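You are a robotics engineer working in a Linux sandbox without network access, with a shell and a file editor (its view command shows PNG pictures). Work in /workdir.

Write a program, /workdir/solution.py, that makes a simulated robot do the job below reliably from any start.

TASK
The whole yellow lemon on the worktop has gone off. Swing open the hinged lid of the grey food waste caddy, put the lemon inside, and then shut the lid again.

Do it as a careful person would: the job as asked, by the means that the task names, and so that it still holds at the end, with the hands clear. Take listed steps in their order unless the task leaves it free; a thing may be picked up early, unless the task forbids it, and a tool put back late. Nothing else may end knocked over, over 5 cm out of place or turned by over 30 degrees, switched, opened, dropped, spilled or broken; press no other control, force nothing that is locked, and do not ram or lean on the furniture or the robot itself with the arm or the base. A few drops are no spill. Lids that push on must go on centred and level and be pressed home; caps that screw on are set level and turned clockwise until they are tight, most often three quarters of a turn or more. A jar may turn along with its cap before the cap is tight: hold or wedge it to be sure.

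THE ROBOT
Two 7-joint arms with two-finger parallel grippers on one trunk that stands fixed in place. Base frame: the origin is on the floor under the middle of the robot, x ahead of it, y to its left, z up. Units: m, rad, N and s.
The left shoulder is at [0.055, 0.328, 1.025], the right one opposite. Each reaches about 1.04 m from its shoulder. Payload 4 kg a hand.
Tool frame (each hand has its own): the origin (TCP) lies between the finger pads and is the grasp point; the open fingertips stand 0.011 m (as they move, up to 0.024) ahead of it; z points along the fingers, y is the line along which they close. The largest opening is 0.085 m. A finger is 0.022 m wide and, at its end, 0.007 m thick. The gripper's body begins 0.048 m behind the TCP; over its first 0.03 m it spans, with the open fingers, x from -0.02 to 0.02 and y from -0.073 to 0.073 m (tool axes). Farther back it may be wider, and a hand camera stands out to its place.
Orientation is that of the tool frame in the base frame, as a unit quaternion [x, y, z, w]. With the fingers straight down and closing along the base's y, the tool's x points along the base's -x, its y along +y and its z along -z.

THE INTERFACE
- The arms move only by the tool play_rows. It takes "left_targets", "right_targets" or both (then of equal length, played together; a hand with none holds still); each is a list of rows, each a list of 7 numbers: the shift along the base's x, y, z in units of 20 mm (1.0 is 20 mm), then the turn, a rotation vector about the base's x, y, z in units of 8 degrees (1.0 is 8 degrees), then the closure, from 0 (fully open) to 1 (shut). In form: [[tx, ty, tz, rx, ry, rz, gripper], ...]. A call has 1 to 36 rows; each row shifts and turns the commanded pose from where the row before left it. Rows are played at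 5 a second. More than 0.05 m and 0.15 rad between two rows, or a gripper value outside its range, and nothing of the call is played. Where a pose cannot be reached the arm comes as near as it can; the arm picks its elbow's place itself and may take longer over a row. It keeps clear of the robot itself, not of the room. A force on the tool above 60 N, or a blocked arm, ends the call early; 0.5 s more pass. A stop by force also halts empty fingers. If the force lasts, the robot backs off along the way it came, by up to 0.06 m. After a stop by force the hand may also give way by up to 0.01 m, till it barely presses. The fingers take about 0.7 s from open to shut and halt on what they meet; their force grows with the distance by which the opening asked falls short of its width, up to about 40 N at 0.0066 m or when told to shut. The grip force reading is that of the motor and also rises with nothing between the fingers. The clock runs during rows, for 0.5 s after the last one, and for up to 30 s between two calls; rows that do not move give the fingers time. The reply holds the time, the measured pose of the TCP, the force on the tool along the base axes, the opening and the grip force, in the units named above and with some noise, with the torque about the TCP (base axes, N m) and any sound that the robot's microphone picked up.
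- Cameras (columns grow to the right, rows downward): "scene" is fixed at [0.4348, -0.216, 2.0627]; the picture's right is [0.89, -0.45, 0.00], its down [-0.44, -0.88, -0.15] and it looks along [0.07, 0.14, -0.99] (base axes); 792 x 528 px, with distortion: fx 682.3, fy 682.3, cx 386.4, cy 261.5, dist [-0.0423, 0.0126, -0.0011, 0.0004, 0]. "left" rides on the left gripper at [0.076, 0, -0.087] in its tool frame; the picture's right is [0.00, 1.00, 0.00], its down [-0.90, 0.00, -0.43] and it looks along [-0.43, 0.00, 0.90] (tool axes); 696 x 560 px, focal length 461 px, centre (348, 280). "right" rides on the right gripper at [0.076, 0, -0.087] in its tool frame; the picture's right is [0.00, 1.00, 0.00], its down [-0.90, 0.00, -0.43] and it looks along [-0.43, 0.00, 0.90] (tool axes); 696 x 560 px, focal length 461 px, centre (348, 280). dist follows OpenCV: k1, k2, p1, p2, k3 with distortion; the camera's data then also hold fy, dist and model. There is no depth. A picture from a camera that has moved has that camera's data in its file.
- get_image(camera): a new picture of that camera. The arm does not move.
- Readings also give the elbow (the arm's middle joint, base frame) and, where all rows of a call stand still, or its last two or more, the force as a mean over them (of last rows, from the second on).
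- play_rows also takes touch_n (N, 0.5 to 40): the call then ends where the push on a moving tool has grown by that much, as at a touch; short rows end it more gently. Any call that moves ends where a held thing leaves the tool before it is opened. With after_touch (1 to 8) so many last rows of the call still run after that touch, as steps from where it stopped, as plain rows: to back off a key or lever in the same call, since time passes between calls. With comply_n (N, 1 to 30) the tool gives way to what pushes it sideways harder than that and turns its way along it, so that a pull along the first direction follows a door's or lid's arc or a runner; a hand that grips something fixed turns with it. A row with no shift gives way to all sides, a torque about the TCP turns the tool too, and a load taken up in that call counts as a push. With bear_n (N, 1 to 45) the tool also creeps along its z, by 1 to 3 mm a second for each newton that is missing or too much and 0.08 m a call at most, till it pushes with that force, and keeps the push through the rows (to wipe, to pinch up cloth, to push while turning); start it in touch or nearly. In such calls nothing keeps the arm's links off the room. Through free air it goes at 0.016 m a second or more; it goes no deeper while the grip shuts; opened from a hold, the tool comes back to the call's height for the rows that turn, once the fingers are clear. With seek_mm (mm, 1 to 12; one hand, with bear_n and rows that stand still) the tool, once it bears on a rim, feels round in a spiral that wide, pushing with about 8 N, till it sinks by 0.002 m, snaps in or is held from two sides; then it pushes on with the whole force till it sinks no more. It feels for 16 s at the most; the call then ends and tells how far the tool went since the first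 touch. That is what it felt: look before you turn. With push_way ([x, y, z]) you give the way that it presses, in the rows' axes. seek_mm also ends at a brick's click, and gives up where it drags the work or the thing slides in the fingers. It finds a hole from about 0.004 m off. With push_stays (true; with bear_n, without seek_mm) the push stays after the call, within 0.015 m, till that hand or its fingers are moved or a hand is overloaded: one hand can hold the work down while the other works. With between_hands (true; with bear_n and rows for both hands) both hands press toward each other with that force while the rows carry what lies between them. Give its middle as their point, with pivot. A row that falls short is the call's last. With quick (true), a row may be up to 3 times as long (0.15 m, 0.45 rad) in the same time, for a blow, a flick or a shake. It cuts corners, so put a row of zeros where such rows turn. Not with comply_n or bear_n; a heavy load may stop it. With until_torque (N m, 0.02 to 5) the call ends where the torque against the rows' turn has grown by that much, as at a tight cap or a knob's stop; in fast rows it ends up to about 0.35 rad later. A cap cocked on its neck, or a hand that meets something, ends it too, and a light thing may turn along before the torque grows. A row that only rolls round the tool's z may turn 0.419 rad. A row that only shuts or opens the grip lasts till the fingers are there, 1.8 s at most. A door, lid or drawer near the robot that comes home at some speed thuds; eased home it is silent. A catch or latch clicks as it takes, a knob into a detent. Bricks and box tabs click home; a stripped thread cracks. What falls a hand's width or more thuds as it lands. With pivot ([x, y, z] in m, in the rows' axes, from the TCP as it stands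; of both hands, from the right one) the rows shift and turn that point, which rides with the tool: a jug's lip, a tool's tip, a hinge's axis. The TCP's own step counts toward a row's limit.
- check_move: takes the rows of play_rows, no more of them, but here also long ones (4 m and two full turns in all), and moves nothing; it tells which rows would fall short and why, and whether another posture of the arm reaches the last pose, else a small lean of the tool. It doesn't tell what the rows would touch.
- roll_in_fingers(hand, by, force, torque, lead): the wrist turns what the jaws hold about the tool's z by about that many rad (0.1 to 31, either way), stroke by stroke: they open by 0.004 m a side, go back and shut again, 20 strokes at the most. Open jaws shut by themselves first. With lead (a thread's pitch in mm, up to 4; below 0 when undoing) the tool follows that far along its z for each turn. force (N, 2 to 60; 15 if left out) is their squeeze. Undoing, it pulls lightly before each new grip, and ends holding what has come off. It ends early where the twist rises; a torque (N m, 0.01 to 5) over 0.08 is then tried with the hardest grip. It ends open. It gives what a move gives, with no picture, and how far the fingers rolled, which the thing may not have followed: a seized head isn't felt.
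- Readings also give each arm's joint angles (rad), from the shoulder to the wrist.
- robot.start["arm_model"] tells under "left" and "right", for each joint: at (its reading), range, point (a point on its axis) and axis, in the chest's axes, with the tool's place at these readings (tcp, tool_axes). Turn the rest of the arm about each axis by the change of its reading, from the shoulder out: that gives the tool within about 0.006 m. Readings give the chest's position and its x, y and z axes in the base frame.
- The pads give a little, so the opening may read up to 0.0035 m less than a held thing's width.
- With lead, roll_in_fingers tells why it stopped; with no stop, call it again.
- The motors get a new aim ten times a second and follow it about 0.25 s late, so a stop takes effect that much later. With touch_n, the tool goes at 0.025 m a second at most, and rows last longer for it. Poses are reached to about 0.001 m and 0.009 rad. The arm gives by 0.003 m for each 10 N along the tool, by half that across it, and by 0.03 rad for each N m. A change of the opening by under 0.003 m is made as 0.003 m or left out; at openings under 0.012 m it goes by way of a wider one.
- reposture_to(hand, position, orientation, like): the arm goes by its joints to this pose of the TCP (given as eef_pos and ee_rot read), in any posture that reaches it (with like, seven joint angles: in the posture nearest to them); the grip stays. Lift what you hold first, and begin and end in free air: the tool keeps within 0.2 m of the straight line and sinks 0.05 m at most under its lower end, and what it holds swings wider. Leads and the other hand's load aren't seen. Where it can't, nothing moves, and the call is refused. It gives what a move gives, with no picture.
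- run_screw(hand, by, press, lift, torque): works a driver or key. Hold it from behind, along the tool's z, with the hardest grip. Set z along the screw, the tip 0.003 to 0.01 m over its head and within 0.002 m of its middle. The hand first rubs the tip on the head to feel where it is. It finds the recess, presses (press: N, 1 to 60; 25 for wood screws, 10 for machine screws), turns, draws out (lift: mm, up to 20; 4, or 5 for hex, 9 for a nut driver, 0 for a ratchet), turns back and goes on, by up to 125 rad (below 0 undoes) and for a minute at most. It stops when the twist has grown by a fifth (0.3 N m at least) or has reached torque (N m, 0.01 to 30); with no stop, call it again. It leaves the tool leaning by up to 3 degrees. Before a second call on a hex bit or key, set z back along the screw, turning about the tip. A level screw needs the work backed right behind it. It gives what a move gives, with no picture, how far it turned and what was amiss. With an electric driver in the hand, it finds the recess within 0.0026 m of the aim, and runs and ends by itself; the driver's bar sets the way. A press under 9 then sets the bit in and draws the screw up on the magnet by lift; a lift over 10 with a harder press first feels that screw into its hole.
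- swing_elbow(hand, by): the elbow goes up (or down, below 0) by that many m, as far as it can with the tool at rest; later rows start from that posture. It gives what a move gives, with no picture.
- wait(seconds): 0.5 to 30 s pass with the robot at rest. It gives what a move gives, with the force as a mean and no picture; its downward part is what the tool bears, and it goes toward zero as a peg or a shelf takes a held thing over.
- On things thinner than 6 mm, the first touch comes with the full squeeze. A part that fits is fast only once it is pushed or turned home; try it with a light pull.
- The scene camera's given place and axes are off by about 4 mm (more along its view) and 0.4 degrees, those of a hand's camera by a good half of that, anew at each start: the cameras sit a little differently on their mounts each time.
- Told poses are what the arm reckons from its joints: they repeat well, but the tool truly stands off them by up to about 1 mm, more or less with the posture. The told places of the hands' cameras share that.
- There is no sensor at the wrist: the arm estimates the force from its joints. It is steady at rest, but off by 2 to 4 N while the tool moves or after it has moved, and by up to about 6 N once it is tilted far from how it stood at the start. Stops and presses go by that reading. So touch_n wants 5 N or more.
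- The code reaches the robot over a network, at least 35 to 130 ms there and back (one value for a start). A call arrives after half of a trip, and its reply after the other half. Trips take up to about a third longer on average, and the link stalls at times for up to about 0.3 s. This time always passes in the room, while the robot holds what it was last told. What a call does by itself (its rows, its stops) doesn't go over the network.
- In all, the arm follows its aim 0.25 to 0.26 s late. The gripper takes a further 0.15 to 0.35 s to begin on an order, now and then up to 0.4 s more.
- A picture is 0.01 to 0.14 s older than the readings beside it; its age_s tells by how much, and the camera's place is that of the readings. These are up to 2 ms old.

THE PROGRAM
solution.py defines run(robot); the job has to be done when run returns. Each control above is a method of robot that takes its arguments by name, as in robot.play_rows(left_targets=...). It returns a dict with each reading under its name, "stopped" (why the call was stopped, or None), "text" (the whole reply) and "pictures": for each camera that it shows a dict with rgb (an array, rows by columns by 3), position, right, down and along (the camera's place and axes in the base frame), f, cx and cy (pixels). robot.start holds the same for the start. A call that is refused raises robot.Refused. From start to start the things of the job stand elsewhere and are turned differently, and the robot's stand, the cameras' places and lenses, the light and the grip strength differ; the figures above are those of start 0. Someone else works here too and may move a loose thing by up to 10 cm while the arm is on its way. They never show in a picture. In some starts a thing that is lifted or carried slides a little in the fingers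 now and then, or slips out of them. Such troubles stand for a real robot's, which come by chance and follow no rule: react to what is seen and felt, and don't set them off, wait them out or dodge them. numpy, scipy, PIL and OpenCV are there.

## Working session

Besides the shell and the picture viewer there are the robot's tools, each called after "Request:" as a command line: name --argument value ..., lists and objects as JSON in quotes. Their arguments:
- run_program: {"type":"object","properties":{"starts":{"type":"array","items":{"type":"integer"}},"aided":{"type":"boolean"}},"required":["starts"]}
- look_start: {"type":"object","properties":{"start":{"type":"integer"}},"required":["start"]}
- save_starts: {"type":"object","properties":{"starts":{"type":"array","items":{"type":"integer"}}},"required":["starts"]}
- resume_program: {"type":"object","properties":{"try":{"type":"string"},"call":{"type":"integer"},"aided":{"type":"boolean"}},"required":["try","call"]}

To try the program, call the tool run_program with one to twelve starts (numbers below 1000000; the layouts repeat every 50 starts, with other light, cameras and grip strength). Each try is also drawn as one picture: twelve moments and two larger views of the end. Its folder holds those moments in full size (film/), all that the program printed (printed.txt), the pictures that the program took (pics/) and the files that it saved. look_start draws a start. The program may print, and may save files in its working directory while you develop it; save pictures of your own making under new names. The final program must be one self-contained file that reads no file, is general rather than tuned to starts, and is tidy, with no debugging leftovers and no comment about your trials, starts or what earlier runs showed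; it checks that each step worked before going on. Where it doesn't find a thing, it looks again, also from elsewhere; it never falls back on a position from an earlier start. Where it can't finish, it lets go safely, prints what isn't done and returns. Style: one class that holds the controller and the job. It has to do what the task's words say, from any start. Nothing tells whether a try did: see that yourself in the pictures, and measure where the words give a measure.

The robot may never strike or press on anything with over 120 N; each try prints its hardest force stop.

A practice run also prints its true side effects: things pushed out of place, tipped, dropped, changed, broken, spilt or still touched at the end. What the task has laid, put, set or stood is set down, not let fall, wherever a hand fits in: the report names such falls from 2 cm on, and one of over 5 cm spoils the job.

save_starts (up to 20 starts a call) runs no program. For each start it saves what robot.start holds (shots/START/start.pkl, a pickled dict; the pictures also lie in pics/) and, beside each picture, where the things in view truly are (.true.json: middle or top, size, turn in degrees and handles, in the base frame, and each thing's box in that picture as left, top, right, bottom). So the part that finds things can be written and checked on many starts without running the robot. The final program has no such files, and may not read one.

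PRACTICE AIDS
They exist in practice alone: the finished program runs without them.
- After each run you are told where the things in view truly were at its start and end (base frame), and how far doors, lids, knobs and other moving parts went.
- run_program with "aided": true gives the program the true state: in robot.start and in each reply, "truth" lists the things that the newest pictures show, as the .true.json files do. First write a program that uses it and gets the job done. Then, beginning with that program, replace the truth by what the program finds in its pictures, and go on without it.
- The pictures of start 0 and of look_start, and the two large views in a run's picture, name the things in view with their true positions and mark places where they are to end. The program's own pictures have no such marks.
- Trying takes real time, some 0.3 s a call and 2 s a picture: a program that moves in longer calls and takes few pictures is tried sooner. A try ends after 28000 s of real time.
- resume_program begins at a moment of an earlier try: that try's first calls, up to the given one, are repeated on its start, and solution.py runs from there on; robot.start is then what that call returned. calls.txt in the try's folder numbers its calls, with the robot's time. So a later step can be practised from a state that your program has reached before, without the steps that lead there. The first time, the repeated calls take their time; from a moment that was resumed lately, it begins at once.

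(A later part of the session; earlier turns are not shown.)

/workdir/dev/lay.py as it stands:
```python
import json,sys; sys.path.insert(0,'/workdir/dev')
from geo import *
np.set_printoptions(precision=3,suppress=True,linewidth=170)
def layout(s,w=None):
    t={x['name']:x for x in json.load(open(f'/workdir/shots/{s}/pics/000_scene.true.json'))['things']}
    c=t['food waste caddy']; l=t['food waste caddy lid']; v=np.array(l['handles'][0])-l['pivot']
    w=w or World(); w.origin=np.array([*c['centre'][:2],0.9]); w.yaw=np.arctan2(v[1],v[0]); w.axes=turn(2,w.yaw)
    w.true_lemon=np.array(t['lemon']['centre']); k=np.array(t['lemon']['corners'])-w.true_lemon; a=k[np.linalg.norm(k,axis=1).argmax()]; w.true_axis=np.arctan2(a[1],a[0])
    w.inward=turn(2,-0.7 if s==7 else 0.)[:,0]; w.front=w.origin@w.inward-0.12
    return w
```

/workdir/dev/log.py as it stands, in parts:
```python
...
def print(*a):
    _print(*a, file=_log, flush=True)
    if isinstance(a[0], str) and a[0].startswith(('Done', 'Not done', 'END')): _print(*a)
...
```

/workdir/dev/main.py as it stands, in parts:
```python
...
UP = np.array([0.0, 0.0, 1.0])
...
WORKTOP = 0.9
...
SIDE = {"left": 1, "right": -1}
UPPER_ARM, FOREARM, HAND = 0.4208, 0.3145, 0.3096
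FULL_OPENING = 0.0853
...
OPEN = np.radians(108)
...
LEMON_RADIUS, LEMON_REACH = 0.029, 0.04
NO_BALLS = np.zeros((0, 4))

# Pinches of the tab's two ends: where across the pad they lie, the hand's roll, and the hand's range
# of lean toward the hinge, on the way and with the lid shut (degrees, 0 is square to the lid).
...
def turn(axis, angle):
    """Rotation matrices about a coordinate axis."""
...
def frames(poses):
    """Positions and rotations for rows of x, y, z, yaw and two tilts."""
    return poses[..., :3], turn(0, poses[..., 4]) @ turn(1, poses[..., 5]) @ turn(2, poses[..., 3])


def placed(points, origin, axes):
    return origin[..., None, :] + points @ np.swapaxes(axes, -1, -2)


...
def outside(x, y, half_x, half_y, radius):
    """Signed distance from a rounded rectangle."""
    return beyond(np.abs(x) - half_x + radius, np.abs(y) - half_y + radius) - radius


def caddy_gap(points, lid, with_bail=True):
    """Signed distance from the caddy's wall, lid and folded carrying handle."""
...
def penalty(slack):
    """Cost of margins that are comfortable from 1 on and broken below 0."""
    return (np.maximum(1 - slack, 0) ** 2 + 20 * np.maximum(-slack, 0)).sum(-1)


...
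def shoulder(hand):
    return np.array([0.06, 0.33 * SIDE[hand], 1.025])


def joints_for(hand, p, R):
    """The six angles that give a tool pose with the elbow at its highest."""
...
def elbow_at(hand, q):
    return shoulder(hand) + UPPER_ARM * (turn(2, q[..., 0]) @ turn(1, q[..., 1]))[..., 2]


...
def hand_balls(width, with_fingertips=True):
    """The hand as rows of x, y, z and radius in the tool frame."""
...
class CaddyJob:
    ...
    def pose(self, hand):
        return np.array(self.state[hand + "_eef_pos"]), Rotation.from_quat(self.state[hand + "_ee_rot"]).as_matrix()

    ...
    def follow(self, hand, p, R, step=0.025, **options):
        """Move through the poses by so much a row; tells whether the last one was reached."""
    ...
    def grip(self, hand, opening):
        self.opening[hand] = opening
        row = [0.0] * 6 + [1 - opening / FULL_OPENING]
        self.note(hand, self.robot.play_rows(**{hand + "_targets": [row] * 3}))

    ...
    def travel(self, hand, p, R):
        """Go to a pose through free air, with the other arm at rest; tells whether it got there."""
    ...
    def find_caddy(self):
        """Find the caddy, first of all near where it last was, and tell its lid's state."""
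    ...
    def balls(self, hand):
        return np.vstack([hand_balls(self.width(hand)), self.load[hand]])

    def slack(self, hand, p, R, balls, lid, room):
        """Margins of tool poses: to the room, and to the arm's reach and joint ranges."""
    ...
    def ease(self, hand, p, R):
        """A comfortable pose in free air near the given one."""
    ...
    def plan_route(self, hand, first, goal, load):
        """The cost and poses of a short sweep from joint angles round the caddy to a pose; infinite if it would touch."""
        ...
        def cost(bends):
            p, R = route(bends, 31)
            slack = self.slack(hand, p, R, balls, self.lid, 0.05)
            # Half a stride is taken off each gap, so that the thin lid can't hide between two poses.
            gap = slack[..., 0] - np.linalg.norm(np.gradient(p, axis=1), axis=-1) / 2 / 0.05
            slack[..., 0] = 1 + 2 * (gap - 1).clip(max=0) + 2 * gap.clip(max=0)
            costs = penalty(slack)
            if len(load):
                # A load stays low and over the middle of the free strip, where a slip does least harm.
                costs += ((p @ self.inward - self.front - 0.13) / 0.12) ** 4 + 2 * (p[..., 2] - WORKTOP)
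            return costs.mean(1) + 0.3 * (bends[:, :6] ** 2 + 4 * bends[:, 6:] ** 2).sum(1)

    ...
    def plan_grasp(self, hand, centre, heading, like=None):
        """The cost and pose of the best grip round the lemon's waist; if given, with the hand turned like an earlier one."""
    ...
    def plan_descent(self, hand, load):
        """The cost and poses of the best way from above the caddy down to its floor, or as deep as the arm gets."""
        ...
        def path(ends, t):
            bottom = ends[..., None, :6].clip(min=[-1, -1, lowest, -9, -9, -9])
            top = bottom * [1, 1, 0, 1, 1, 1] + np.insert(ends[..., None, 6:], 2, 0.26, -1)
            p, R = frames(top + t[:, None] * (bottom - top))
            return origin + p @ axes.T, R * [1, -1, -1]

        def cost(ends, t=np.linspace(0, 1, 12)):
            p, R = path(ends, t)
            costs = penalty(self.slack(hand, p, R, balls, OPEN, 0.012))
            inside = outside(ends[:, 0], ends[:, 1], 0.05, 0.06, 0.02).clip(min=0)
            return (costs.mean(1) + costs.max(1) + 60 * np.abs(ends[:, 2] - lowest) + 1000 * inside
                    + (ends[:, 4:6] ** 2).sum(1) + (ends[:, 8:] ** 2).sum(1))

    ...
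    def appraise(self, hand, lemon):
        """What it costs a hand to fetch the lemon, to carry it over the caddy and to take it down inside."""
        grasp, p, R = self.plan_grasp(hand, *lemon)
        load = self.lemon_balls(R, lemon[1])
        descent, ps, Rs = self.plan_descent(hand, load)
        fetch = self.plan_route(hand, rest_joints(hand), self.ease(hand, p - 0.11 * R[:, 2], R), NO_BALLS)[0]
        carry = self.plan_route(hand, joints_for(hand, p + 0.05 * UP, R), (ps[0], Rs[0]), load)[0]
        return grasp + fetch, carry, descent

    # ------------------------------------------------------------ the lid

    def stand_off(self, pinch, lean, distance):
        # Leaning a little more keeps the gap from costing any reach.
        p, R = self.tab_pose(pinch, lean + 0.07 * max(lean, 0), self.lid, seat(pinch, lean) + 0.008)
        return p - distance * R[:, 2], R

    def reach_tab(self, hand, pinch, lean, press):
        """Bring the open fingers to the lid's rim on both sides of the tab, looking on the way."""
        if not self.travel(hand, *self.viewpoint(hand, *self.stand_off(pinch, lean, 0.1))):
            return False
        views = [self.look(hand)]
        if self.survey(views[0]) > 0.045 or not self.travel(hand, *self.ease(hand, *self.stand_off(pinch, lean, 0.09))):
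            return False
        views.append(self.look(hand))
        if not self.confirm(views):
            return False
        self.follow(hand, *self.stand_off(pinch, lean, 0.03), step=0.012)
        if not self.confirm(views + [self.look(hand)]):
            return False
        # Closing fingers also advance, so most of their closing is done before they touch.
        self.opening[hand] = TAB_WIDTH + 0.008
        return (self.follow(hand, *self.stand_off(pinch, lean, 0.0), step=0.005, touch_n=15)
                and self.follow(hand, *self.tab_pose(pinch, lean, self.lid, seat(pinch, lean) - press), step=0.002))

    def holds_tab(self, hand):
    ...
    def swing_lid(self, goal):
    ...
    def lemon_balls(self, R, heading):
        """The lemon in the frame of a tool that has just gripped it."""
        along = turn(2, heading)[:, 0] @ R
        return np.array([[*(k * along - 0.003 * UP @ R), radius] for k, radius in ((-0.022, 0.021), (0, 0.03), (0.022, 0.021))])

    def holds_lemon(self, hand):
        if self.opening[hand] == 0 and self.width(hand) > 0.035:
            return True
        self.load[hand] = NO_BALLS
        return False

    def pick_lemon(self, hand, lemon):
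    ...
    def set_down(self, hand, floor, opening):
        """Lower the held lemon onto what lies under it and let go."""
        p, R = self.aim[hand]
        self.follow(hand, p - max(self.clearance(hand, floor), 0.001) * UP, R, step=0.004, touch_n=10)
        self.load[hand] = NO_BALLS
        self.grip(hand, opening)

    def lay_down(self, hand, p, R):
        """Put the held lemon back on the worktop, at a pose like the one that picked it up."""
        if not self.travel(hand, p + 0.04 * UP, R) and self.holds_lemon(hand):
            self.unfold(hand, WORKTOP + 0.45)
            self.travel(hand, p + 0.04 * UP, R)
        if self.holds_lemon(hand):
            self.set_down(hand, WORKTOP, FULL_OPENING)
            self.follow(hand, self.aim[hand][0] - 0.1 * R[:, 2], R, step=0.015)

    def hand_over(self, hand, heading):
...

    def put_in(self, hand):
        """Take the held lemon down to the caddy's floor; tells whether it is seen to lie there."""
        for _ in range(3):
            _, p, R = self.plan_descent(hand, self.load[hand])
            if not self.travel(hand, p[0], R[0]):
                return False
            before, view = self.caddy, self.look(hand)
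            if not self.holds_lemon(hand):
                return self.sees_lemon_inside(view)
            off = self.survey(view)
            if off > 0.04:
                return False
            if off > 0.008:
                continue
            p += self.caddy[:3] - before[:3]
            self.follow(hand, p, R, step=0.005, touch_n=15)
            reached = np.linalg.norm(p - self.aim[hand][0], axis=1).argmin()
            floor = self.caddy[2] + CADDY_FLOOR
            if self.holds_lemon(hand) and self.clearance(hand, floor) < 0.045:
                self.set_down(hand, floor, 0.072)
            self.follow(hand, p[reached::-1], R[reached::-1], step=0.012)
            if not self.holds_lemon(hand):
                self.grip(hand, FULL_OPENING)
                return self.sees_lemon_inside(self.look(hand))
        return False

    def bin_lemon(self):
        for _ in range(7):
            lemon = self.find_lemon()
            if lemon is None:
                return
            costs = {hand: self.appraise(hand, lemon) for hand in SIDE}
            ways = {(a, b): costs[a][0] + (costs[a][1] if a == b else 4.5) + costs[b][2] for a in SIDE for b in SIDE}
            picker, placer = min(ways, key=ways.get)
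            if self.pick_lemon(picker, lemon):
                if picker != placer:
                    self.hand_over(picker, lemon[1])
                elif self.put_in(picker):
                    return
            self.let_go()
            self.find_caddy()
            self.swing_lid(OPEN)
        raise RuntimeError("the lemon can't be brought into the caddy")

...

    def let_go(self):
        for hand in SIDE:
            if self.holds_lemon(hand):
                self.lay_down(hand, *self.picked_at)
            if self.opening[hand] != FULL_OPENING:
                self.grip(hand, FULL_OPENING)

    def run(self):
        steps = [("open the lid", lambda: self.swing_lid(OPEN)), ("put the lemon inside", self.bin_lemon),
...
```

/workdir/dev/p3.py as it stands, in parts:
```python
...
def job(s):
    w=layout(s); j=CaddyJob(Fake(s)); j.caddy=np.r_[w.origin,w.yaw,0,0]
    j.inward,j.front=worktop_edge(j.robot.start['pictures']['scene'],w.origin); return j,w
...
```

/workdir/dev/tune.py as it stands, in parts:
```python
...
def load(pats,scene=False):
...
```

```bash
cd /workdir && cat > dev/h1.py <<'E'
import sys; sys.path.insert(0,'/workdir/dev')
from p3 import *
np.set_printoptions(precision=2,suppress=True,linewidth=220)
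j,w=job(46); j.lid=OPEN; j.caddy=np.r_[0.593,-0.15,.9,5.55,0,0]
print(j.inward,j.front)
lemon=(np.array([.848,.126,.929]),.23)
g,p,R=j.plan_grasp('left',*lemon); j.load['left']=j.lemon_balls(R,.23); j.state['left_gripper_width']=.05
print(g,p,np.degrees(np.arccos(-R[2,2])))
hand,other,heading='left','right',.23
along=np.cross(UP,j.inward); side=np.sign((p-j.caddy[:3])@along)
for offset in (0.22, 0.27, 0.33, 0.4):
    spot = (j.caddy[:3] @ along + side * offset) * along + (j.front + 0.11) * j.inward + p[2] * UP
    bearing = np.arctan2(*(spot - shoulder(other))[1::-1])
    turned = turn(2, (bearing - heading + np.pi / 2) % np.pi - np.pi / 2) @ R
    sl=j.slack(hand, spot + 0.04 * UP, turned, j.balls(hand), j.lid, 0.03)
    print(offset,spot,sl,penalty(sl),j.plan_route(hand,joints_for(hand,p+.05*UP,R),(spot+.04*UP,turned),j.load[hand])[0])
E
ls shots | wc -l
```

```text
50
```

```bash
cd /workdir && python dev/h1.py; python - <<'E'
import sys; sys.path.insert(0,'/workdir/dev')
from p3 import *
import json
for s in range(50):
    j,w=job(s); along=np.cross(UP,j.inward)
    t=json.load(open(f'/workdir/shots/{s}/pics/000_scene.true.json'))['things']
    oth=[(x['name'],round(float(np.array(x['centre'])@along-w.origin@along),2),round(float(np.array(x['centre'])@j.inward-j.front),2)) for x in t if 'caddy' not in x['name'] and x['name']!='lemon' and np.array(x['centre'])@j.inward-j.front<.27 and np.array(x['centre'])[2]>.89]
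    print(s,'%4.0f'%np.degrees(np.arctan2(j.inward[1],j.inward[0])),'front %.2f'%j.front,'caddy a %.2f d %.2f'%(w.origin@along,w.origin@j.inward-j.front),'lemon da %.2f d %.2f'%((w.true_lemon-w.origin)@along,w.true_lemon@j.inward-j.front),oth)
E
```

```text
[ 0.77 -0.64  0.  ] 0.5211796488033955
0.2333144138406059 [0.85 0.13 0.93] 32.34274337662813
0.22 [ 0.8  -0.03  0.93] [-1.78 -0.26  8.33  2.94  3.88  1.57  1.97  2.89] 50.106511184940835 inf
0.27 [0.83 0.01 0.93] [-1.77 -0.48  8.33  2.95  3.82  1.6   2.05  2.94] 54.830058369432564 inf
0.33 [0.87 0.05 0.93] [-0.4  -0.83  8.33  2.98  3.76  1.64  2.14  2.99] 29.965174784163963 inf
0.4 [0.91 0.1  0.93] [ 1.3  -1.36  8.33  3.    3.68  1.69  2.25  3.06] 32.64755810343467 0.843563720693175
0    0 front 0.45 caddy a -0.19 d 0.12 lemon da 0.23 d 0.08 []
1   -2 front 0.57 caddy a -0.30 d 0.16 lemon da 0.49 d 0.04 []
2    0 front 0.51 caddy a 0.06 d 0.14 lemon da 0.24 d 0.09 []
3    0 front 0.51 caddy a -0.21 d 0.09 lemon da 0.46 d 0.21 []
4    0 front 0.51 caddy a -0.24 d 0.16 lemon da 0.43 d 0.22 []
5    0 front 0.46 caddy a -0.31 d 0.12 lemon da 0.53 d 0.08 []
6    0 front 0.50 caddy a -0.36 d 0.10 lemon da 0.47 d 0.10 []
7  -46 front 0.51 caddy a -0.06 d 0.17 lemon da 0.39 d 0.12 []
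8    0 front 0.56 caddy a -0.26 d 0.11 lemon da 0.36 d 0.14 []
9   -2 front 0.51 caddy a -0.39 d 0.18 lemon da 0.48 d 0.12 []
10    0 front 0.45 caddy a -0.09 d 0.17 lemon da 0.44 d 0.10 []
11    0 front 0.44 caddy a -0.12 d 0.12 lemon da 0.45 d 0.16 []
12    0 front 0.46 caddy a -0.25 d 0.12 lemon da 0.39 d 0.03 []
13    0 front 0.50 caddy a -0.20 d 0.14 lemon da 0.46 d 0.15 []
14    0 front 0.46 caddy a -0.28 d 0.09 lemon da 0.31 d 0.07 []
15    0 front 0.46 caddy a -0.26 d 0.09 lemon da 0.58 d 0.04 []
16    0 front 0.54 caddy a -0.07 d 0.11 lemon da 0.18 d 0.14 []
17    0 front 0.57 caddy a -0.15 d 0.07 lemon da 0.46 d 0.05 []
18    0 front 0.50 caddy a -0.20 d 0.10 lemon da 0.29 d 0.21 []
19    0 front 0.45 caddy a -0.26 d 0.12 lemon da 0.43 d 0.05 []
20    0 front 0.51 caddy a -0.12 d 0.15 lemon da 0.20 d 0.07 []
21    0 front 0.51 caddy a -0.15 d 0.14 lemon da 0.48 d 0.18 []
22    0 front 0.46 caddy a 0.01 d 0.15 lemon da 0.38 d 0.08 []
23    0 front 0.56 caddy a -0.22 d 0.15 lemon da 0.61 d 0.17 []
24    0 front 0.52 caddy a -0.24 d 0.15 lemon da 0.64 d 0.15 []
25    0 front 0.45 caddy a -0.27 d 0.11 lemon da 0.32 d 0.09 []
26    0 front 0.51 caddy a -0.22 d 0.18 lemon da 0.26 d 0.09 []
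27    0 front 0.55 caddy a -0.36 d 0.09 lemon da 0.48 d 0.15 []
28    0 front 0.52 caddy a -0.29 d 0.15 lemon da 0.64 d 0.12 []
29    0 front 0.49 caddy a -0.31 d 0.18 lemon da 0.50 d 0.09 []
30    0 front 0.51 caddy a -0.06 d 0.14 lemon da 0.35 d 0.06 []
31    0 front 0.55 caddy a 0.02 d 0.12 lemon da 0.38 d 0.22 []
32    0 front 0.49 caddy a -0.01 d 0.18 lemon da 0.24 d 0.08 []
33    0 front 0.51 caddy a -0.37 d 0.17 lemon da 0.46 d 0.07 []
34    0 front 0.51 caddy a -0.27 d 0.15 lemon da 0.68 d 0.19 []
35    0 front 0.51 caddy a -0.29 d 0.15 lemon da 0.64 d 0.04 []
36    0 front 0.56 caddy a -0.26 d 0.11 lemon da 0.51 d 0.07 []
37    0 front 0.51 caddy a -0.20 d 0.09 lemon da 0.52 d 0.09 []
38    0 front 0.56 caddy a -0.28 d 0.11 lemon da 0.23 d 0.13 []
39    0 front 0.52 caddy a -0.08 d 0.07 lemon da 0.21 d 0.17 []
40    0 front 0.51 caddy a -0.18 d 0.11 lemon da 0.40 d 0.17 []
41  -46 front 0.56 caddy a -0.06 d 0.16 lemon da 0.21 d 0.05 []
42    0 front 0.56 caddy a -0.08 d 0.09 lemon da 0.30 d 0.05 []
43    0 front 0.50 caddy a -0.27 d 0.17 lemon da 0.45 d 0.21 []
44    0 front 0.51 caddy a -0.05 d 0.10 lemon da 0.26 d 0.11 []
45    0 front 0.47 caddy a -0.23 d 0.14 lemon da 0.49 d 0.13 []
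46  -40 front 0.52 caddy a 0.26 d 0.05 lemon da 0.37 d 0.05 [('greasy plate', -0.5, 0.26)]
47    0 front 0.47 caddy a -0.40 d 0.08 lemon da 0.35 d 0.09 []
48    0 front 0.56 caddy a -0.23 d 0.16 lemon da 0.41 d 0.04 []
49    0 front 0.51 caddy a -0.34 d 0.14 lemon da 0.69 d 0.08 []
```

```bash
cd /workdir && cat > dev/r3.py <<'E'
import sys,time; sys.path.insert(0,'/workdir/dev')
from p3 import *
from multiprocessing import Pool
np.set_printoptions(precision=2,suppress=True,linewidth=220)
def scene(k):
    rng=np.random.default_rng(k); j,w=job(k%50); j.lid=OPEN
    if k%50==46: j.inward,j.front=turn(2,np.radians(-44))[:,0],.453
    if k<50: return j,(w.true_lemon,w.true_axis)
    along=np.cross(UP,j.inward); c=j.caddy[:3]+along*rng.uniform(-.07,.07); c+=(j.front+rng.uniform(.075,.19)-c@j.inward)*j.inward
    j.caddy=np.r_[c,rng.uniform(-np.pi,np.pi),0,0]; o,A=frames(j.caddy)
    while True:
        l=c+along*rng.uniform(.14,.70); l+=(j.front+rng.uniform(.03,.22)-l@j.inward)*j.inward; l[2]=.929
        if outside(*((l-o)@A)[:2],.095,.108,.035)>.06 and l@along<max(.47,w.true_lemon@along+.03): return j,(l,rng.uniform(0,np.pi))
def work(k):
    j,lemon=scene(k); t=time.time(); r={h:j.appraise(h,lemon) for h in SIDE}; o,A=frames(j.caddy)
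    return k,j.caddy,lemon[0],((lemon[0]-o)@A)[:2],r,time.time()-t
if __name__=='__main__':
    with Pool(2) as p:
        for k,c,l,lc,r,t in p.imap(work,range(int(sys.argv[1]),int(sys.argv[2]))):
            best=min(sum(v) for v in r.values())
            if best>float(sys.argv[3]): print(k,c[:2],'%4.0f'%np.degrees(c[3]),l[:2],'L',np.array(r['left']),'R',np.array(r['right']),'best %.1f  %.0fs'%(best,t),flush=True)
E
OMP_NUM_THREADS=1 OPENBLAS_NUM_THREADS=1 python dev/r3.py 0 50 1.2; echo; OMP_NUM_THREADS=1 OPENBLAS_NUM_THREADS=1 timeout 450 python dev/r3.py 50 250 4
```

```text
16 [ 0.65 -0.07]    9 [0.68 0.11] L [0.16 1.4  0.25] R [0.47 1.54 2.52] best 1.8  2s
17 [ 0.64 -0.15]  -12 [0.62 0.31] L [0.   0.68 1.39] R [0.96 0.69 0.22] best 1.9  2s
18 [ 0.61 -0.2 ]  -75 [0.71 0.09] L [0.24 1.04 1.03] R [5.18 5.71 0.  ] best 2.3  2s
20 [ 0.65 -0.12]  -49 [0.57 0.08] L [0.04 1.23 5.04] R [0.37 1.23 0.01] best 1.6  2s
21 [ 0.64 -0.15]  -42 [0.69 0.33] L [0.   0.92 6.38] R [1.15 0.88 0.01] best 2.0  2s
23 [ 0.71 -0.22] -155 [0.74 0.39] L [0.02 0.42 2.06] R [5.61 0.68 0.05] best 2.5  2s
24 [ 0.66 -0.24] -129 [0.67 0.41] L [0.   0.57 1.46] R [12.9   0.96  0.01] best 2.0  2s
26 [ 0.69 -0.22]    4 [0.59 0.04] L [0.   0.62 2.08] R [0.14 0.52 3.84] best 2.7  2s
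27 [ 0.65 -0.36]   83 [0.71 0.12] L [0.01 0.43 7.56] R [1.26 0.55 0.  ] best 1.8  2s
28 [ 0.67 -0.29]   26 [0.64 0.35] L [0.   0.4  3.56] R [1.56 0.55 0.91] best 3.0  2s
34 [ 0.65 -0.27]  168 [0.69 0.41] L [0.   0.42 1.77] R [89.16  0.85  0.01] best 2.2  2s
36 [ 0.67 -0.26] -135 [0.62 0.25] L [0.   0.58 3.32] R [1.09 0.69 0.01] best 1.8  2s
38 [ 0.67 -0.28]  -52 [ 0.69 -0.05] L [1.28 4.68 9.72] R [1.17 1.57 0.01] best 2.8  2s
46 [ 0.6  -0.16]  -42 [0.85 0.12] L [0.28 0.5  5.7 ] R [2.53 2.06 0.  ] best 4.6  2s
49 [ 0.65 -0.34]  -89 [0.59 0.35] L [0.   1.64 6.26] R [23.12  1.09  0.  ] best 7.9  2s

78 [ 0.7 -0.3]    7 [0.62 0.31] L [0.   1.47 6.28] R [1.07 0.76 4.02] best 5.9  2s
96 [ 0.67 -0.18]   17 [ 0.88 -0.01] L [2.89 0.95 0.49] R [16.12  3.85  3.63] best 4.3  2s
99 [ 0.65 -0.34]    4 [0.66 0.34] L [0.   0.44 7.01] R [2.34 0.58 2.69] best 5.6  2s
129 [ 0.59 -0.33]  143 [0.67 0.31] L [0.   0.42 3.64] R [21.97  0.78  0.  ] best 4.1  2s
138 [ 0.72 -0.27]   22 [0.75 0.4 ] L [0.15 0.48 5.41] R [31.78  0.88  2.32] best 6.0  2s
139 [ 0.66 -0.09] -129 [0.73 0.09] L [1.95 2.39 0.11] R [10.91  4.26  0.05] best 4.5  2s
143 [ 0.69 -0.29]    2 [0.67 0.22] L [0.   0.49 4.85] R [0.97 0.92 3.7 ] best 5.3  2s
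144 [ 0.59 -0.01]  -72 [0.59 0.18] L [1.56 3.9  0.07] R [1.61 3.18 0.  ] best 4.8  2s
146 [ 0.65 -0.15]  -27 [0.94 0.03] L [3.87 2.34 4.88] R [33.98  7.72  0.05] best 11.1  2s
181 [0.7  0.06]  -18 [0.65 0.46] L [0.   0.43 4.77] R [5.21 1.34 0.18] best 5.2  2s
201 [ 0.69 -0.25]   -4 [0.73 0.22] L [0.09 1.06 4.73] R [1.73 0.85 3.8 ] best 5.9  2s
238 [ 0.73 -0.29]  163 [0.75 0.18] L [0.05 0.49 7.97] R [8.84 0.78 0.07] best 8.5  2s
242 [ 0.73 -0.14]  -29 [0.72 0.07] L [0.79 2.18 7.5 ] R [8.53 4.1  0.12] best 10.5  2s
```

```bash
cd /workdir && python - <<'E'
s=open('dev/main.py').read()
def rep(a,b):
    global s
    assert s.count(a)==1,(s.count(a),a)
    s=s.replace(a,b)
rep('''                costs += ((p @ self.inward - self.front - 0.13) / 0.12) ** 4 + 2 * (p[..., 2] - WORKTOP)
''','''                costs += np.minimum(((p @ self.inward - self.front - 0.13) / 0.12) ** 4, 6) + 2 * (p[..., 2] - WORKTOP)
''')
rep('''        return grasp + fetch, carry, descent

''','''        return grasp + fetch, carry, descent

    def plan_relay(self, hand, p, R, heading):
        """The cost and pose of the best place between a gripped lemon and the caddy to lay it down for the other arm."""
        (other,), balls, options = set(SIDE) - {hand}, hand_balls(FULL_OPENING, with_fingertips=False), []
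        for share in (0.0, 0.15, 0.3, 0.45, 0.6):
            spot = p + share * (self.caddy[:3] - p) * [1, 1, 0]
            for twist in np.linspace(-1.5, 1.5, 7):
                turned, lemon = turn(2, twist) @ R, (spot - 0.003 * UP, heading + twist)
                stops = spot + np.array([0 * UP, 0.07 * UP, -0.1 * turned[:, 2]])
                laying = penalty(self.slack(hand, stops, turned, balls, self.lid, 0.03)).max() + 0.1 * abs(twist)
                options.append((laying + self.plan_grasp(other, *lemon)[0], laying, spot, turned, lemon))
        _, laying, spot, turned, lemon = min(options, key=lambda option: option[0])
        carry = self.plan_route(hand, joints_for(hand, p + 0.05 * UP, R), (spot + 0.07 * UP, turned), self.lemon_balls(R, heading))[0]
        return carry + laying + sum(self.appraise(other, lemon)), spot, turned

    def choose_hand(self, lemon):
        """The hand that fetches the lemon, and whether it has to pass it on to the other."""
        costs = {hand: self.appraise(hand, lemon) for hand in SIDE}
        ways = [(sum(costs[hand]), hand, False) for hand in SIDE]
        for hand in SIDE:
            if costs[hand][0] + RELAY_COST < min(ways)[0]:
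                relay = self.plan_relay(hand, *self.plan_grasp(hand, *lemon)[1:], lemon[1])[0]
                ways.append((costs[hand][0] + RELAY_COST + relay, hand, True))
        return min(ways)[1:]

''')
rep('''NO_BALLS = np.zeros((0, 4))
''','''NO_BALLS = np.zeros((0, 4))
RELAY_COST = 3.0  # of passing the lemon from one arm to the other, in the planner's measure
''')
a=s.index('    def lay_down(self'); b=s.index('    def put_in(self')
s=s[:a]+'''    def lay_down(self, hand, p, R):
        """Lay the held lemon on the worktop at a pose like the one that picked it up; it stays held unless it gets there."""
        if self.travel(hand, *self.ease(hand, p + 0.07 * UP, R)):
            self.follow(hand, p + 0.01 * UP, R, step=0.005, touch_n=15)
        if self.holds_lemon(hand) and np.linalg.norm(self.pose(hand)[0] - p) < 0.03:
            self.set_down(hand, WORKTOP, FULL_OPENING)
            self.follow(hand, self.aim[hand][0] - 0.1 * R[:, 2], R, step=0.015)

'''+s[b:]
a=s.index('            costs = {hand: self.appraise(hand, lemon) for hand in SIDE}\n            ways = {(a, b)'); b=s.index('        raise RuntimeError("the lemon can\'t be brought')
s=s[:a]+'''            hand, passes_on = self.choose_hand(lemon)
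            if self.pick_lemon(hand, lemon):
                if passes_on:
                    self.lay_down(hand, *self.plan_relay(hand, *self.picked_at, lemon[1])[1:])
                elif self.put_in(hand):
                    return
            self.let_go()
            self.find_caddy()
            if self.holds_lemon(hand):
                if self.lid == OPEN and self.put_in(hand):
                    return
                break
            self.swing_lid(OPEN)
'''+s[b:]
rep('''    def let_go(self):
        for hand in SIDE:
            if self.holds_lemon(hand):
                self.lay_down(hand, *self.picked_at)
            if self.opening[hand] != FULL_OPENING:
                self.grip(hand, FULL_OPENING)
''','''    def let_go(self):
        """Open both hands; a held lemon is first laid back where it was, and is never let fall."""
        for hand in SIDE:
            if self.holds_lemon(hand):
                self.lay_down(hand, *self.picked_at)
            if self.opening[hand] != FULL_OPENING and not self.holds_lemon(hand):
                self.grip(hand, FULL_OPENING)
''')
open('dev/main.py','w').write(s)
E
cat > dev/r4.py <<'E'
import sys,time; sys.path.insert(0,'/workdir/dev')
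from r3 import *
def work(k):
    j,lemon=scene(k); t=time.time(); r={h:j.appraise(h,lemon) for h in SIDE}; out=[]
    if min(sum(v) for v in r.values())>float(sys.argv[1]):
        for h in SIDE:
            if r[h][0]<5:
                g,p,R=j.plan_grasp(h,*lemon); t=time.time(); c,spot,T=j.plan_relay(h,p,R,lemon[1]); t=time.time()-t
                j.load[h]=j.lemon_balls(R,lemon[1]); j.state[h+'_gripper_width']=.052
                route=j.plan_route(h,joints_for(h,p+.05*UP,R),j.ease(h,spot+.07*UP,T),j.load[h])[0]
                gap=j.slack(h,spot+np.outer([0,.035,.07],UP),T,hand_balls(.085,False),OPEN,1.)[:,0].min()
                j.load[h]=NO_BALLS
                out.append('%s relay %.1f spot %s tw %.1f route %.1f gap %.0f %.0fs'%(h,c,spot[:2],Rotation.from_matrix(T@R.T).as_rotvec()[2],route,gap*1000,t))
        out.append(j.choose_hand(lemon))
    return k,j.caddy,lemon[0],r,out
if __name__=='__main__':
    with Pool(2) as p:
        for k,c,l,r,out in p.imap(work,map(int,sys.argv[2:])):
            if out: print(k,c[:2],l[:2],'L',np.array(r['left']),'R',np.array(r['right']),*out,sep=' | ',flush=True)
E
OMP_NUM_THREADS=1 OPENBLAS_NUM_THREADS=1 python dev/r4.py 0 46 49 34 28 23 38 26 78 96 99 129 138 139 143 144 146 181 201 238 242
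```

```text
46 | [ 0.6  -0.16] | [0.85 0.12] | L | [0.29 0.54 5.67] | R | [2.55 2.14 0.  ] | left relay 2.6 spot [0.77 0.04] tw -0.5 route 0.2 gap 30 3s | right relay 8.2 spot [0.77 0.04] tw -0.5 route 1.4 gap 38 3s | ('right', False)
49 | [ 0.65 -0.34] | [0.59 0.35] | L | [0.   1.39 6.55] | R | [23.3   1.11  0.  ] | left relay 1.2 spot [0.62 0.04] tw 0.0 route 0.2 gap 56 2s | ('left', True)
34 | [ 0.65 -0.27] | [0.69 0.41] | L | [0.   0.44 1.95] | R | [89.01  0.83  0.01] | left relay 1.1 spot [0.68 0.21] tw 1.0 route 0.2 gap 56 3s | ('left', False)
28 | [ 0.67 -0.29] | [0.64 0.35] | L | [0.   0.43 3.6 ] | R | [1.56 0.92 0.85] | left relay 1.6 spot [0.65 0.16] tw -0.5 route 0.2 gap 56 3s | right relay 4.2 spot [0.64 0.26] tw 0.0 route 0.3 gap 40 3s | ('right', False)
23 | [ 0.71 -0.22] | [0.74 0.39] | L | [0.02 0.42 2.26] | R | [5.61 0.64 0.05] | left relay 1.1 spot [0.73 0.21] tw -0.5 route 0.2 gap 55 3s | ('left', False)
38 | [ 0.67 -0.28] | [ 0.69 -0.05] | L | [1.29 4.01 9.34] | R | [1.2  1.55 0.01] | left relay 6.0 spot [ 0.69 -0.05] tw 0.0 route 0.9 gap 12 3s | right relay 17.3 spot [ 0.69 -0.05] tw 0.0 route 0.9 gap 8 3s | ('right', False)
26 | [ 0.69 -0.22] | [0.59 0.04] | L | [0.   0.46 2.11] | R | [0.06 0.54 3.89] | left relay 4.6 spot [0.59 0.04] tw 0.0 route 0.2 gap 56 3s | right relay 2.9 spot [0.59 0.04] tw 0.0 route 0.2 gap 38 3s | ('left', False)
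78 | [ 0.7 -0.3] | [0.62 0.31] | L | [0.   0.94 6.03] | R | [1.07 0.61 3.92] | left relay 4.7 spot [0.65 0.13] tw -0.5 route 0.2 gap 57 3s | right relay 7.9 spot [0.63 0.22] tw 0.0 route 0.2 gap 25 3s | ('right', False)
96 | [ 0.67 -0.18] | [ 0.88 -0.01] | L | [2.93 0.8  0.52] | R | [18.28  4.13  3.62] | left relay 7.6 spot [ 0.85 -0.03] tw -1.0 route 0.6 gap 39 3s | ('left', False)
99 | [ 0.65 -0.34] | [0.66 0.34] | L | [0.   1.05 6.  ] | R | [2.35 0.6  2.72] | left relay 3.6 spot [0.65 0.14] tw -0.5 route 0.2 gap 57 3s | right relay 7.3 spot [0.66 0.24] tw 0.0 route 0.3 gap 39 5s | ('right', False)
129 | [ 0.59 -0.33] | [0.67 0.31] | L | [0.   0.41 3.71] | R | [22.08  0.77  0.  ] | left relay 0.8 spot [0.64 0.12] tw 0.5 route 0.2 gap 57 3s | ('left', True)
138 | [ 0.72 -0.27] | [0.75 0.4 ] | L | [0.15 0.5  5.71] | R | [31.82  0.84  2.44] | left relay 3.7 spot [0.74 0.1 ] tw 1.0 route 0.2 gap 51 3s | ('left', False)
139 | [ 0.66 -0.09] | [0.73 0.09] | L | [1.93 2.35 0.12] | R | [10.99  3.79  0.02] | left relay 23.6 spot [0.73 0.09] tw 0.0 route 2.0 gap -0 3s | ('left', False)
143 | [ 0.69 -0.29] | [0.67 0.22] | L | [0.   0.47 4.71] | R | [0.97 0.81 3.7 ] | left relay 4.8 spot [0.67 0.22] tw 1.0 route 0.2 gap 57 3s | right relay 5.7 spot [0.67 0.15] tw 0.0 route 0.2 gap 43 3s | ('right', False)
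144 | [ 0.59 -0.01] | [0.59 0.18] | L | [1.58 3.05 0.09] | R | [1.65 3.06 0.01] | left relay 6.4 spot [0.59 0.18] tw -0.5 route 2.4 gap 14 3s | right relay inf spot [0.59 0.15] tw -0.5 route 2.8 gap -5 4s | ('right', False)
146 | [ 0.65 -0.15] | [0.94 0.03] | L | [4.02 2.37 4.13] | R | [33.68  6.93  0.04] | left relay 8.5 spot [ 0.85 -0.02] tw -1.0 route 0.8 gap 37 3s | ('left', False)
181 | [0.7  0.06] | [0.65 0.46] | L | [0.   0.71 4.79] | R | [5.26 1.11 0.28] | left relay 3.7 spot [0.67 0.34] tw -0.5 route 0.2 gap 57 3s | ('left', False)
201 | [ 0.69 -0.25] | [0.73 0.22] | L | [0.09 0.83 4.38] | R | [1.74 0.66 3.16] | left relay 4.0 spot [0.72 0.08] tw 1.5 route 0.2 gap 52 3s | right relay 5.0 spot [0.73 0.15] tw -1.0 route 0.4 gap 41 3s | ('left', False)
238 | [ 0.73 -0.29] | [0.75 0.18] | L | [0.05 0.49 7.35] | R | [8.88 0.78 0.05] | left relay 1.1 spot [0.74 0.11] tw 1.0 route 0.2 gap 55 3s | ('left', True)
242 | [ 0.73 -0.14] | [0.72 0.07] | L | [0.79 2.16 7.44] | R | [7.66 2.87 0.12] | left relay 9.7 spot [0.72 0.07] tw 1.0 route 0.9 gap 9 3s | ('right', False)
```

```bash
cd /workdir && cat > dev/r5.py <<'E'
import sys,time; sys.path.insert(0,'/workdir/dev')
from r3 import *
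def work(k):
    j,lemon=scene(k); out=[]
    for h in SIDE:
        g,p,R=j.plan_grasp(h,*lemon); load=j.lemon_balls(R,lemon[1])
        for _ in range(2):
            v,P,RR=j.plan_descent(h,load)
            if v<1 or v>9: break
            sl=j.slack(h,P,RR,np.vstack([hand_balls(.07),load]),OPEN,.012).min(0)
            cl=(placed(load[:,:3],P[-1],RR[-1])[:,2]-load[:,3]).min()-.904
            out.append('%s %.1f cl %.0f gap %.0f reach %.0f o %.1f'%(h[0],v,cl*1000,sl[0]*12,sl[1]*40,sl[2:].min()))
    return k,out
if __name__=='__main__':
    with Pool(2) as p:
        for k,out in p.imap(work,map(int,sys.argv[1:])):
            if out: print(k,*out,sep=' | ',flush=True)
E
OMP_NUM_THREADS=1 OPENBLAS_NUM_THREADS=1 python dev/r5.py 46 49 34 28 23 24 38 26 17 18 78 96 99 129 138 139 143 144 146 181 201 238 242
```

```text
46 | l 5.7 cl 88 gap 0 reach 28 o 1.7 | l 5.8 cl 85 gap 1 reach 30 o 1.9
49 | l 6.6 cl 74 gap 5 reach 0 o 1.2 | l 6.3 cl 71 gap 3 reach 1 o 1.7
34 | l 4.0 cl 49 gap 0 reach 16 o 2.2 | l 1.9 cl 15 gap 5 reach 5 o 1.3
28 | l 3.6 cl 33 gap 4 reach 0 o 1.2 | l 3.8 cl 43 gap 6 reach 2 o 1.8
23 | l 3.3 cl 46 gap 3 reach 14 o 2.0 | l 2.1 cl 16 gap 5 reach 2 o 1.8
24 | l 1.7 cl 16 gap 6 reach 7 o 2.3 | l 1.5 cl 18 gap 7 reach 7 o 2.1
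26 | l 1.9 cl 15 gap 1 reach 16 o 2.2 | l 2.0 cl 14 gap 1 reach 18 o 2.1 | r 3.8 cl 62 gap 0 reach 28 o 1.0 | r 3.9 cl 62 gap 0 reach 27 o 1.3
17 | l 1.4 cl 15 gap 2 reach 25 o 1.8 | l 1.4 cl 17 gap 1 reach 26 o 1.8
18 | l 1.1 cl 10 gap 3 reach 29 o 2.0 | l 1.1 cl 12 gap 4 reach 27 o 1.4
78 | l 7.4 cl 117 gap 6 reach 24 o 1.0 | l 6.2 cl 79 gap 3 reach 2 o 0.9 | r 3.9 cl 59 gap -0 reach 34 o 1.3 | r 4.0 cl 61 gap 0 reach 33 o 1.2
96 | r 3.6 cl 53 gap 0 reach 33 o 1.0 | r 3.6 cl 53 gap 0 reach 37 o 1.3
99 | l 7.0 cl 112 gap 6 reach 17 o 0.9 | l 5.7 cl 66 gap 4 reach 3 o 1.5 | r 2.7 cl 38 gap 0 reach 35 o 1.0 | r 2.7 cl 38 gap 0 reach 33 o 1.1
129 | l 3.5 cl 27 gap 2 reach 1 o 1.4 | l 3.5 cl 23 gap 0 reach 0 o 1.4
138 | l 5.4 cl 63 gap 4 reach 0 o 0.9 | l 5.7 cl 73 gap 6 reach 2 o 1.2 | r 2.4 cl 30 gap 0 reach 31 o 1.1 | r 2.5 cl 29 gap 1 reach 31 o 1.3
143 | l 4.9 cl 49 gap 3 reach 0 o 1.7 | l 5.0 cl 44 gap 0 reach 1 o 1.7 | r 3.7 cl 54 gap 0 reach 32 o 1.0 | r 3.8 cl 58 gap 0 reach 28 o 1.1
146 | l 5.3 cl 84 gap 2 reach 26 o 2.0 | l 4.2 cl 50 gap 0 reach 23 o 1.7
181 | l 4.8 cl 77 gap 0 reach 32 o 1.7 | l 4.8 cl 76 gap 0 reach 29 o 1.8
201 | l 4.3 cl 39 gap 0 reach 3 o 1.1 | l 3.9 cl 34 gap 0 reach 3 o 2.0 | r 3.7 cl 55 gap 0 reach 30 o 1.0 | r 3.7 cl 55 gap 0 reach 30 o 1.2
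238 | l 8.1 cl 125 gap 7 reach 26 o 1.7 | l 7.5 cl 107 gap 4 reach 11 o 0.9
242 | l 7.7 cl 111 gap 4 reach 10 o 2.1 | l 8.3 cl 122 gap 5 reach 10 o 1.5
```

```bash
cd /workdir && cp dev/main.py dev/main_v6a.py && python - <<'E'
s=open('dev/main.py').read()
a='''            return (costs.mean(1) + costs.max(1) + 60 * np.abs(ends[:, 2] - lowest) + 1000 * inside
'''
b='''            short = ends[:, 2] - lowest
            return (costs.mean(1) + costs.max(1) + 60 * np.abs(short) + 240 * (short - 0.02).clip(min=0) + 1000 * inside
'''
assert s.count(a)==1
open('dev/main.py','w').write(s.replace(a,b))
E
cat > dev/r5.py <<'E'
import sys,time; sys.path.insert(0,'/workdir/dev')
from r3 import *
def which(j,h,p,R,balls):
    q=joints_for(h,p,R); wrist,elbow=p-HAND*R[:,2],elbow_at(h,q)
    pts=np.vstack([placed(balls[:,:3],p,R),wrist+np.linspace(0,1,8)[:,None]*(elbow-wrist)]); o,A=frames(j.caddy)
    loc=(pts-o)@A; g=caddy_gap(loc,OPEN)-np.r_[balls[:,3],np.full(8,.052)]; g[len(balls)-3:len(balls)]=1
    return ' '.join('%s@z%.2f:%.0f'%(('F%d'%(i-len(balls))) if i>=len(balls) else tuple(np.round(balls[i,:3]*1000).astype(int).tolist()),loc[i,2],g[i]*1000) for i in np.argsort(g)[:3])
def work(k):
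    j,lemon=scene(k); out=[]
    for h in SIDE:
        g,p,R=j.plan_grasp(h,*lemon); load=j.lemon_balls(R,lemon[1])
        for _ in range(2):
            v,P,RR=j.plan_descent(h,load)
            if v<1 or v>16: break
            B=np.vstack([hand_balls(.07),load]); sl=j.slack(h,P,RR,B,OPEN,.012).min(0)
            cl=(placed(load[:,:3],P[-1],RR[-1])[:,2]-load[:,3]).min()-.904
            out.append('%s %.1f cl %.0f gap %.0f reach %.0f o %.1f@%d tilt %.0f %s'%(h[0],v,cl*1000,sl[0]*12,sl[1]*40,sl[2:].min(),sl[2:].argmin(),np.degrees(np.arccos(-RR[-1,2,2])),which(j,h,P[-1],RR[-1],B) if cl>.04 else ''))
    return k,out
if __name__=='__main__':
    with Pool(2) as p:
        for k,out in p.imap(work,map(int,sys.argv[1:])):
            if out: print(k,*out,sep=' | ',flush=True)
E
OMP_NUM_THREADS=1 OPENBLAS_NUM_THREADS=1 python dev/r5.py 46 49 34 28 23 24 26 78 96 99 129 138 143 146 181 201
```

```text
49 | l 13.8 cl 61 gap 0 reach 0 o 0.9@2 tilt 44 (0, 0, -165)@z0.22:0 (0, 0, -140)@z0.20:0 (0, 0, -240)@z0.28:0 | l 13.7 cl 60 gap 0 reach -0 o 1.4@2 tilt 50 (0, 0, -240)@z0.26:0 (0, 0, -165)@z0.21:0 (0, 0, -190)@z0.22:0
34 | l 1.7 cl 14 gap 5 reach 9 o 1.4@2 tilt 38  | l 1.8 cl 14 gap 5 reach 6 o 2.2@2 tilt 34 
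28 | l 3.4 cl 22 gap 1 reach 0 o 1.5@2 tilt 41  | l 3.4 cl 25 gap 1 reach 0 o 1.2@2 tilt 40 
23 | l 2.0 cl 16 gap 5 reach 2 o 1.9@2 tilt 38  | l 2.1 cl 16 gap 5 reach 2 o 1.9@2 tilt 39 
24 | l 1.5 cl 15 gap 6 reach 9 o 1.6@2 tilt 35  | l 1.5 cl 18 gap 6 reach 8 o 2.0@2 tilt 34 
26 | l 2.1 cl 13 gap 2 reach 10 o 2.1@2 tilt 39  | l 2.0 cl 14 gap 1 reach 18 o 2.1@2 tilt 38  | r 10.0 cl 62 gap -0 reach 31 o 1.2@4 tilt 6 F2@z0.42:-0 (-42, 0, -100)@z0.20:0 F3@z0.42:0 | r 8.6 cl 57 gap -0 reach 44 o 1.6@3 tilt 30 F3@z0.39:-0 F2@z0.38:-0 (0, 0, -140)@z0.21:0
78 | l 12.2 cl 57 gap -0 reach -0 o 1.7@2 tilt 49 (0, 0, -240)@z0.26:-0 (0, 0, -190)@z0.22:0 (0, 0, -165)@z0.21:0 | l 13.7 cl 65 gap 1 reach 0 o 1.5@2 tilt 50 (0, 0, -240)@z0.26:1 (0, 0, -165)@z0.21:1 (0, 0, -265)@z0.28:1 | r 10.2 cl 60 gap -0 reach 28 o 1.3@4 tilt 4 F3@z0.42:-0 F2@z0.42:-0 (-42, 0, -100)@z0.20:1 | r 10.3 cl 60 gap -0 reach 66 o 1.7@3 tilt 5 F3@z0.42:-0 F2@z0.42:-0 (-42, 0, -100)@z0.20:0
96 | r 8.9 cl 56 gap -0 reach 79 o 1.8@3 tilt 4 F3@z0.42:-0 F2@z0.41:0 (-42, 0, -100)@z0.19:1 | r 8.6 cl 56 gap -0 reach 34 o 1.3@3 tilt 3 F3@z0.42:-0 (-42, 0, -100)@z0.19:0 F2@z0.41:0
99 | l 10.4 cl 50 gap 0 reach 0 o 0.8@2 tilt 46 (0, 0, -190)@z0.22:0 (0, 0, -240)@z0.26:0 (0, 0, -165)@z0.21:0 | r 4.0 cl 38 gap -0 reach 26 o 0.8@4 tilt 2  | r 4.1 cl 38 gap -0 reach 40 o 1.3@3 tilt 3 
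129 | l 3.7 cl 29 gap 2 reach 1 o 2.1@2 tilt 37  | l 3.6 cl 27 gap 1 reach 2 o 2.0@2 tilt 36 
138 | l 10.1 cl 47 gap 0 reach -0 o 1.8@2 tilt 46 (0, 0, -190)@z0.22:0 (0, 0, -165)@z0.21:0 (0, 0, -240)@z0.26:1 | l 10.9 cl 49 gap 0 reach 0 o 2.1@2 tilt 47 (0, 0, -165)@z0.21:0 (0, 0, -190)@z0.22:0 (0, 0, -240)@z0.26:1 | r 2.4 cl 28 gap 0 reach 32 o 1.4@3 tilt 27  | r 2.4 cl 29 gap 0 reach 47 o 1.5@3 tilt 28 
143 | l 6.8 cl 41 gap 0 reach -0 o 0.8@2 tilt 43 (0, 0, -190)@z0.22:0 (-42, 0, -100)@z0.13:0 (0, 0, -240)@z0.26:0 | l 6.4 cl 40 gap 0 reach 0 o 1.2@2 tilt 42  | r 8.9 cl 54 gap -0 reach 28 o 1.2@4 tilt 3 F2@z0.41:-0 F3@z0.42:-0 (-42, 0, -100)@z0.19:0 | r 8.9 cl 54 gap -0 reach 38 o 1.3@3 tilt 3 F2@z0.41:-0 F3@z0.42:0 (-42, 0, -100)@z0.19:0
146 | l 14.4 cl 76 gap 0 reach 25 o 1.9@3 tilt 29 F2@z0.38:0 (0, 0, -115)@z0.21:0 F1@z0.38:0 | l 7.3 cl 44 gap -0 reach 30 o 1.7@3 tilt 44 F2@z0.32:-0 (0, 0, -165)@z0.21:-0 (0, 0, -190)@z0.22:0
181 | l 14.1 cl 75 gap -0 reach 26 o 1.5@3 tilt 14 F2@z0.42:-0 F1@z0.42:-0 (-42, 0, -100)@z0.20:0 | l 14.0 cl 75 gap 0 reach 43 o 1.9@3 tilt 13 F2@z0.42:0 (0, 55, -84)@z0.18:0 (-42, 0, -100)@z0.20:0
201 | l 4.2 cl 27 gap 0 reach 2 o 2.2@2 tilt 43  | l 3.8 cl 25 gap 1 reach 1 o 1.8@2 tilt 38  | r 4.5 cl 33 gap 0 reach 61 o 1.8@3 tilt 32  | r 4.5 cl 34 gap -0 reach 52 o 1.5@3 tilt 33 
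```

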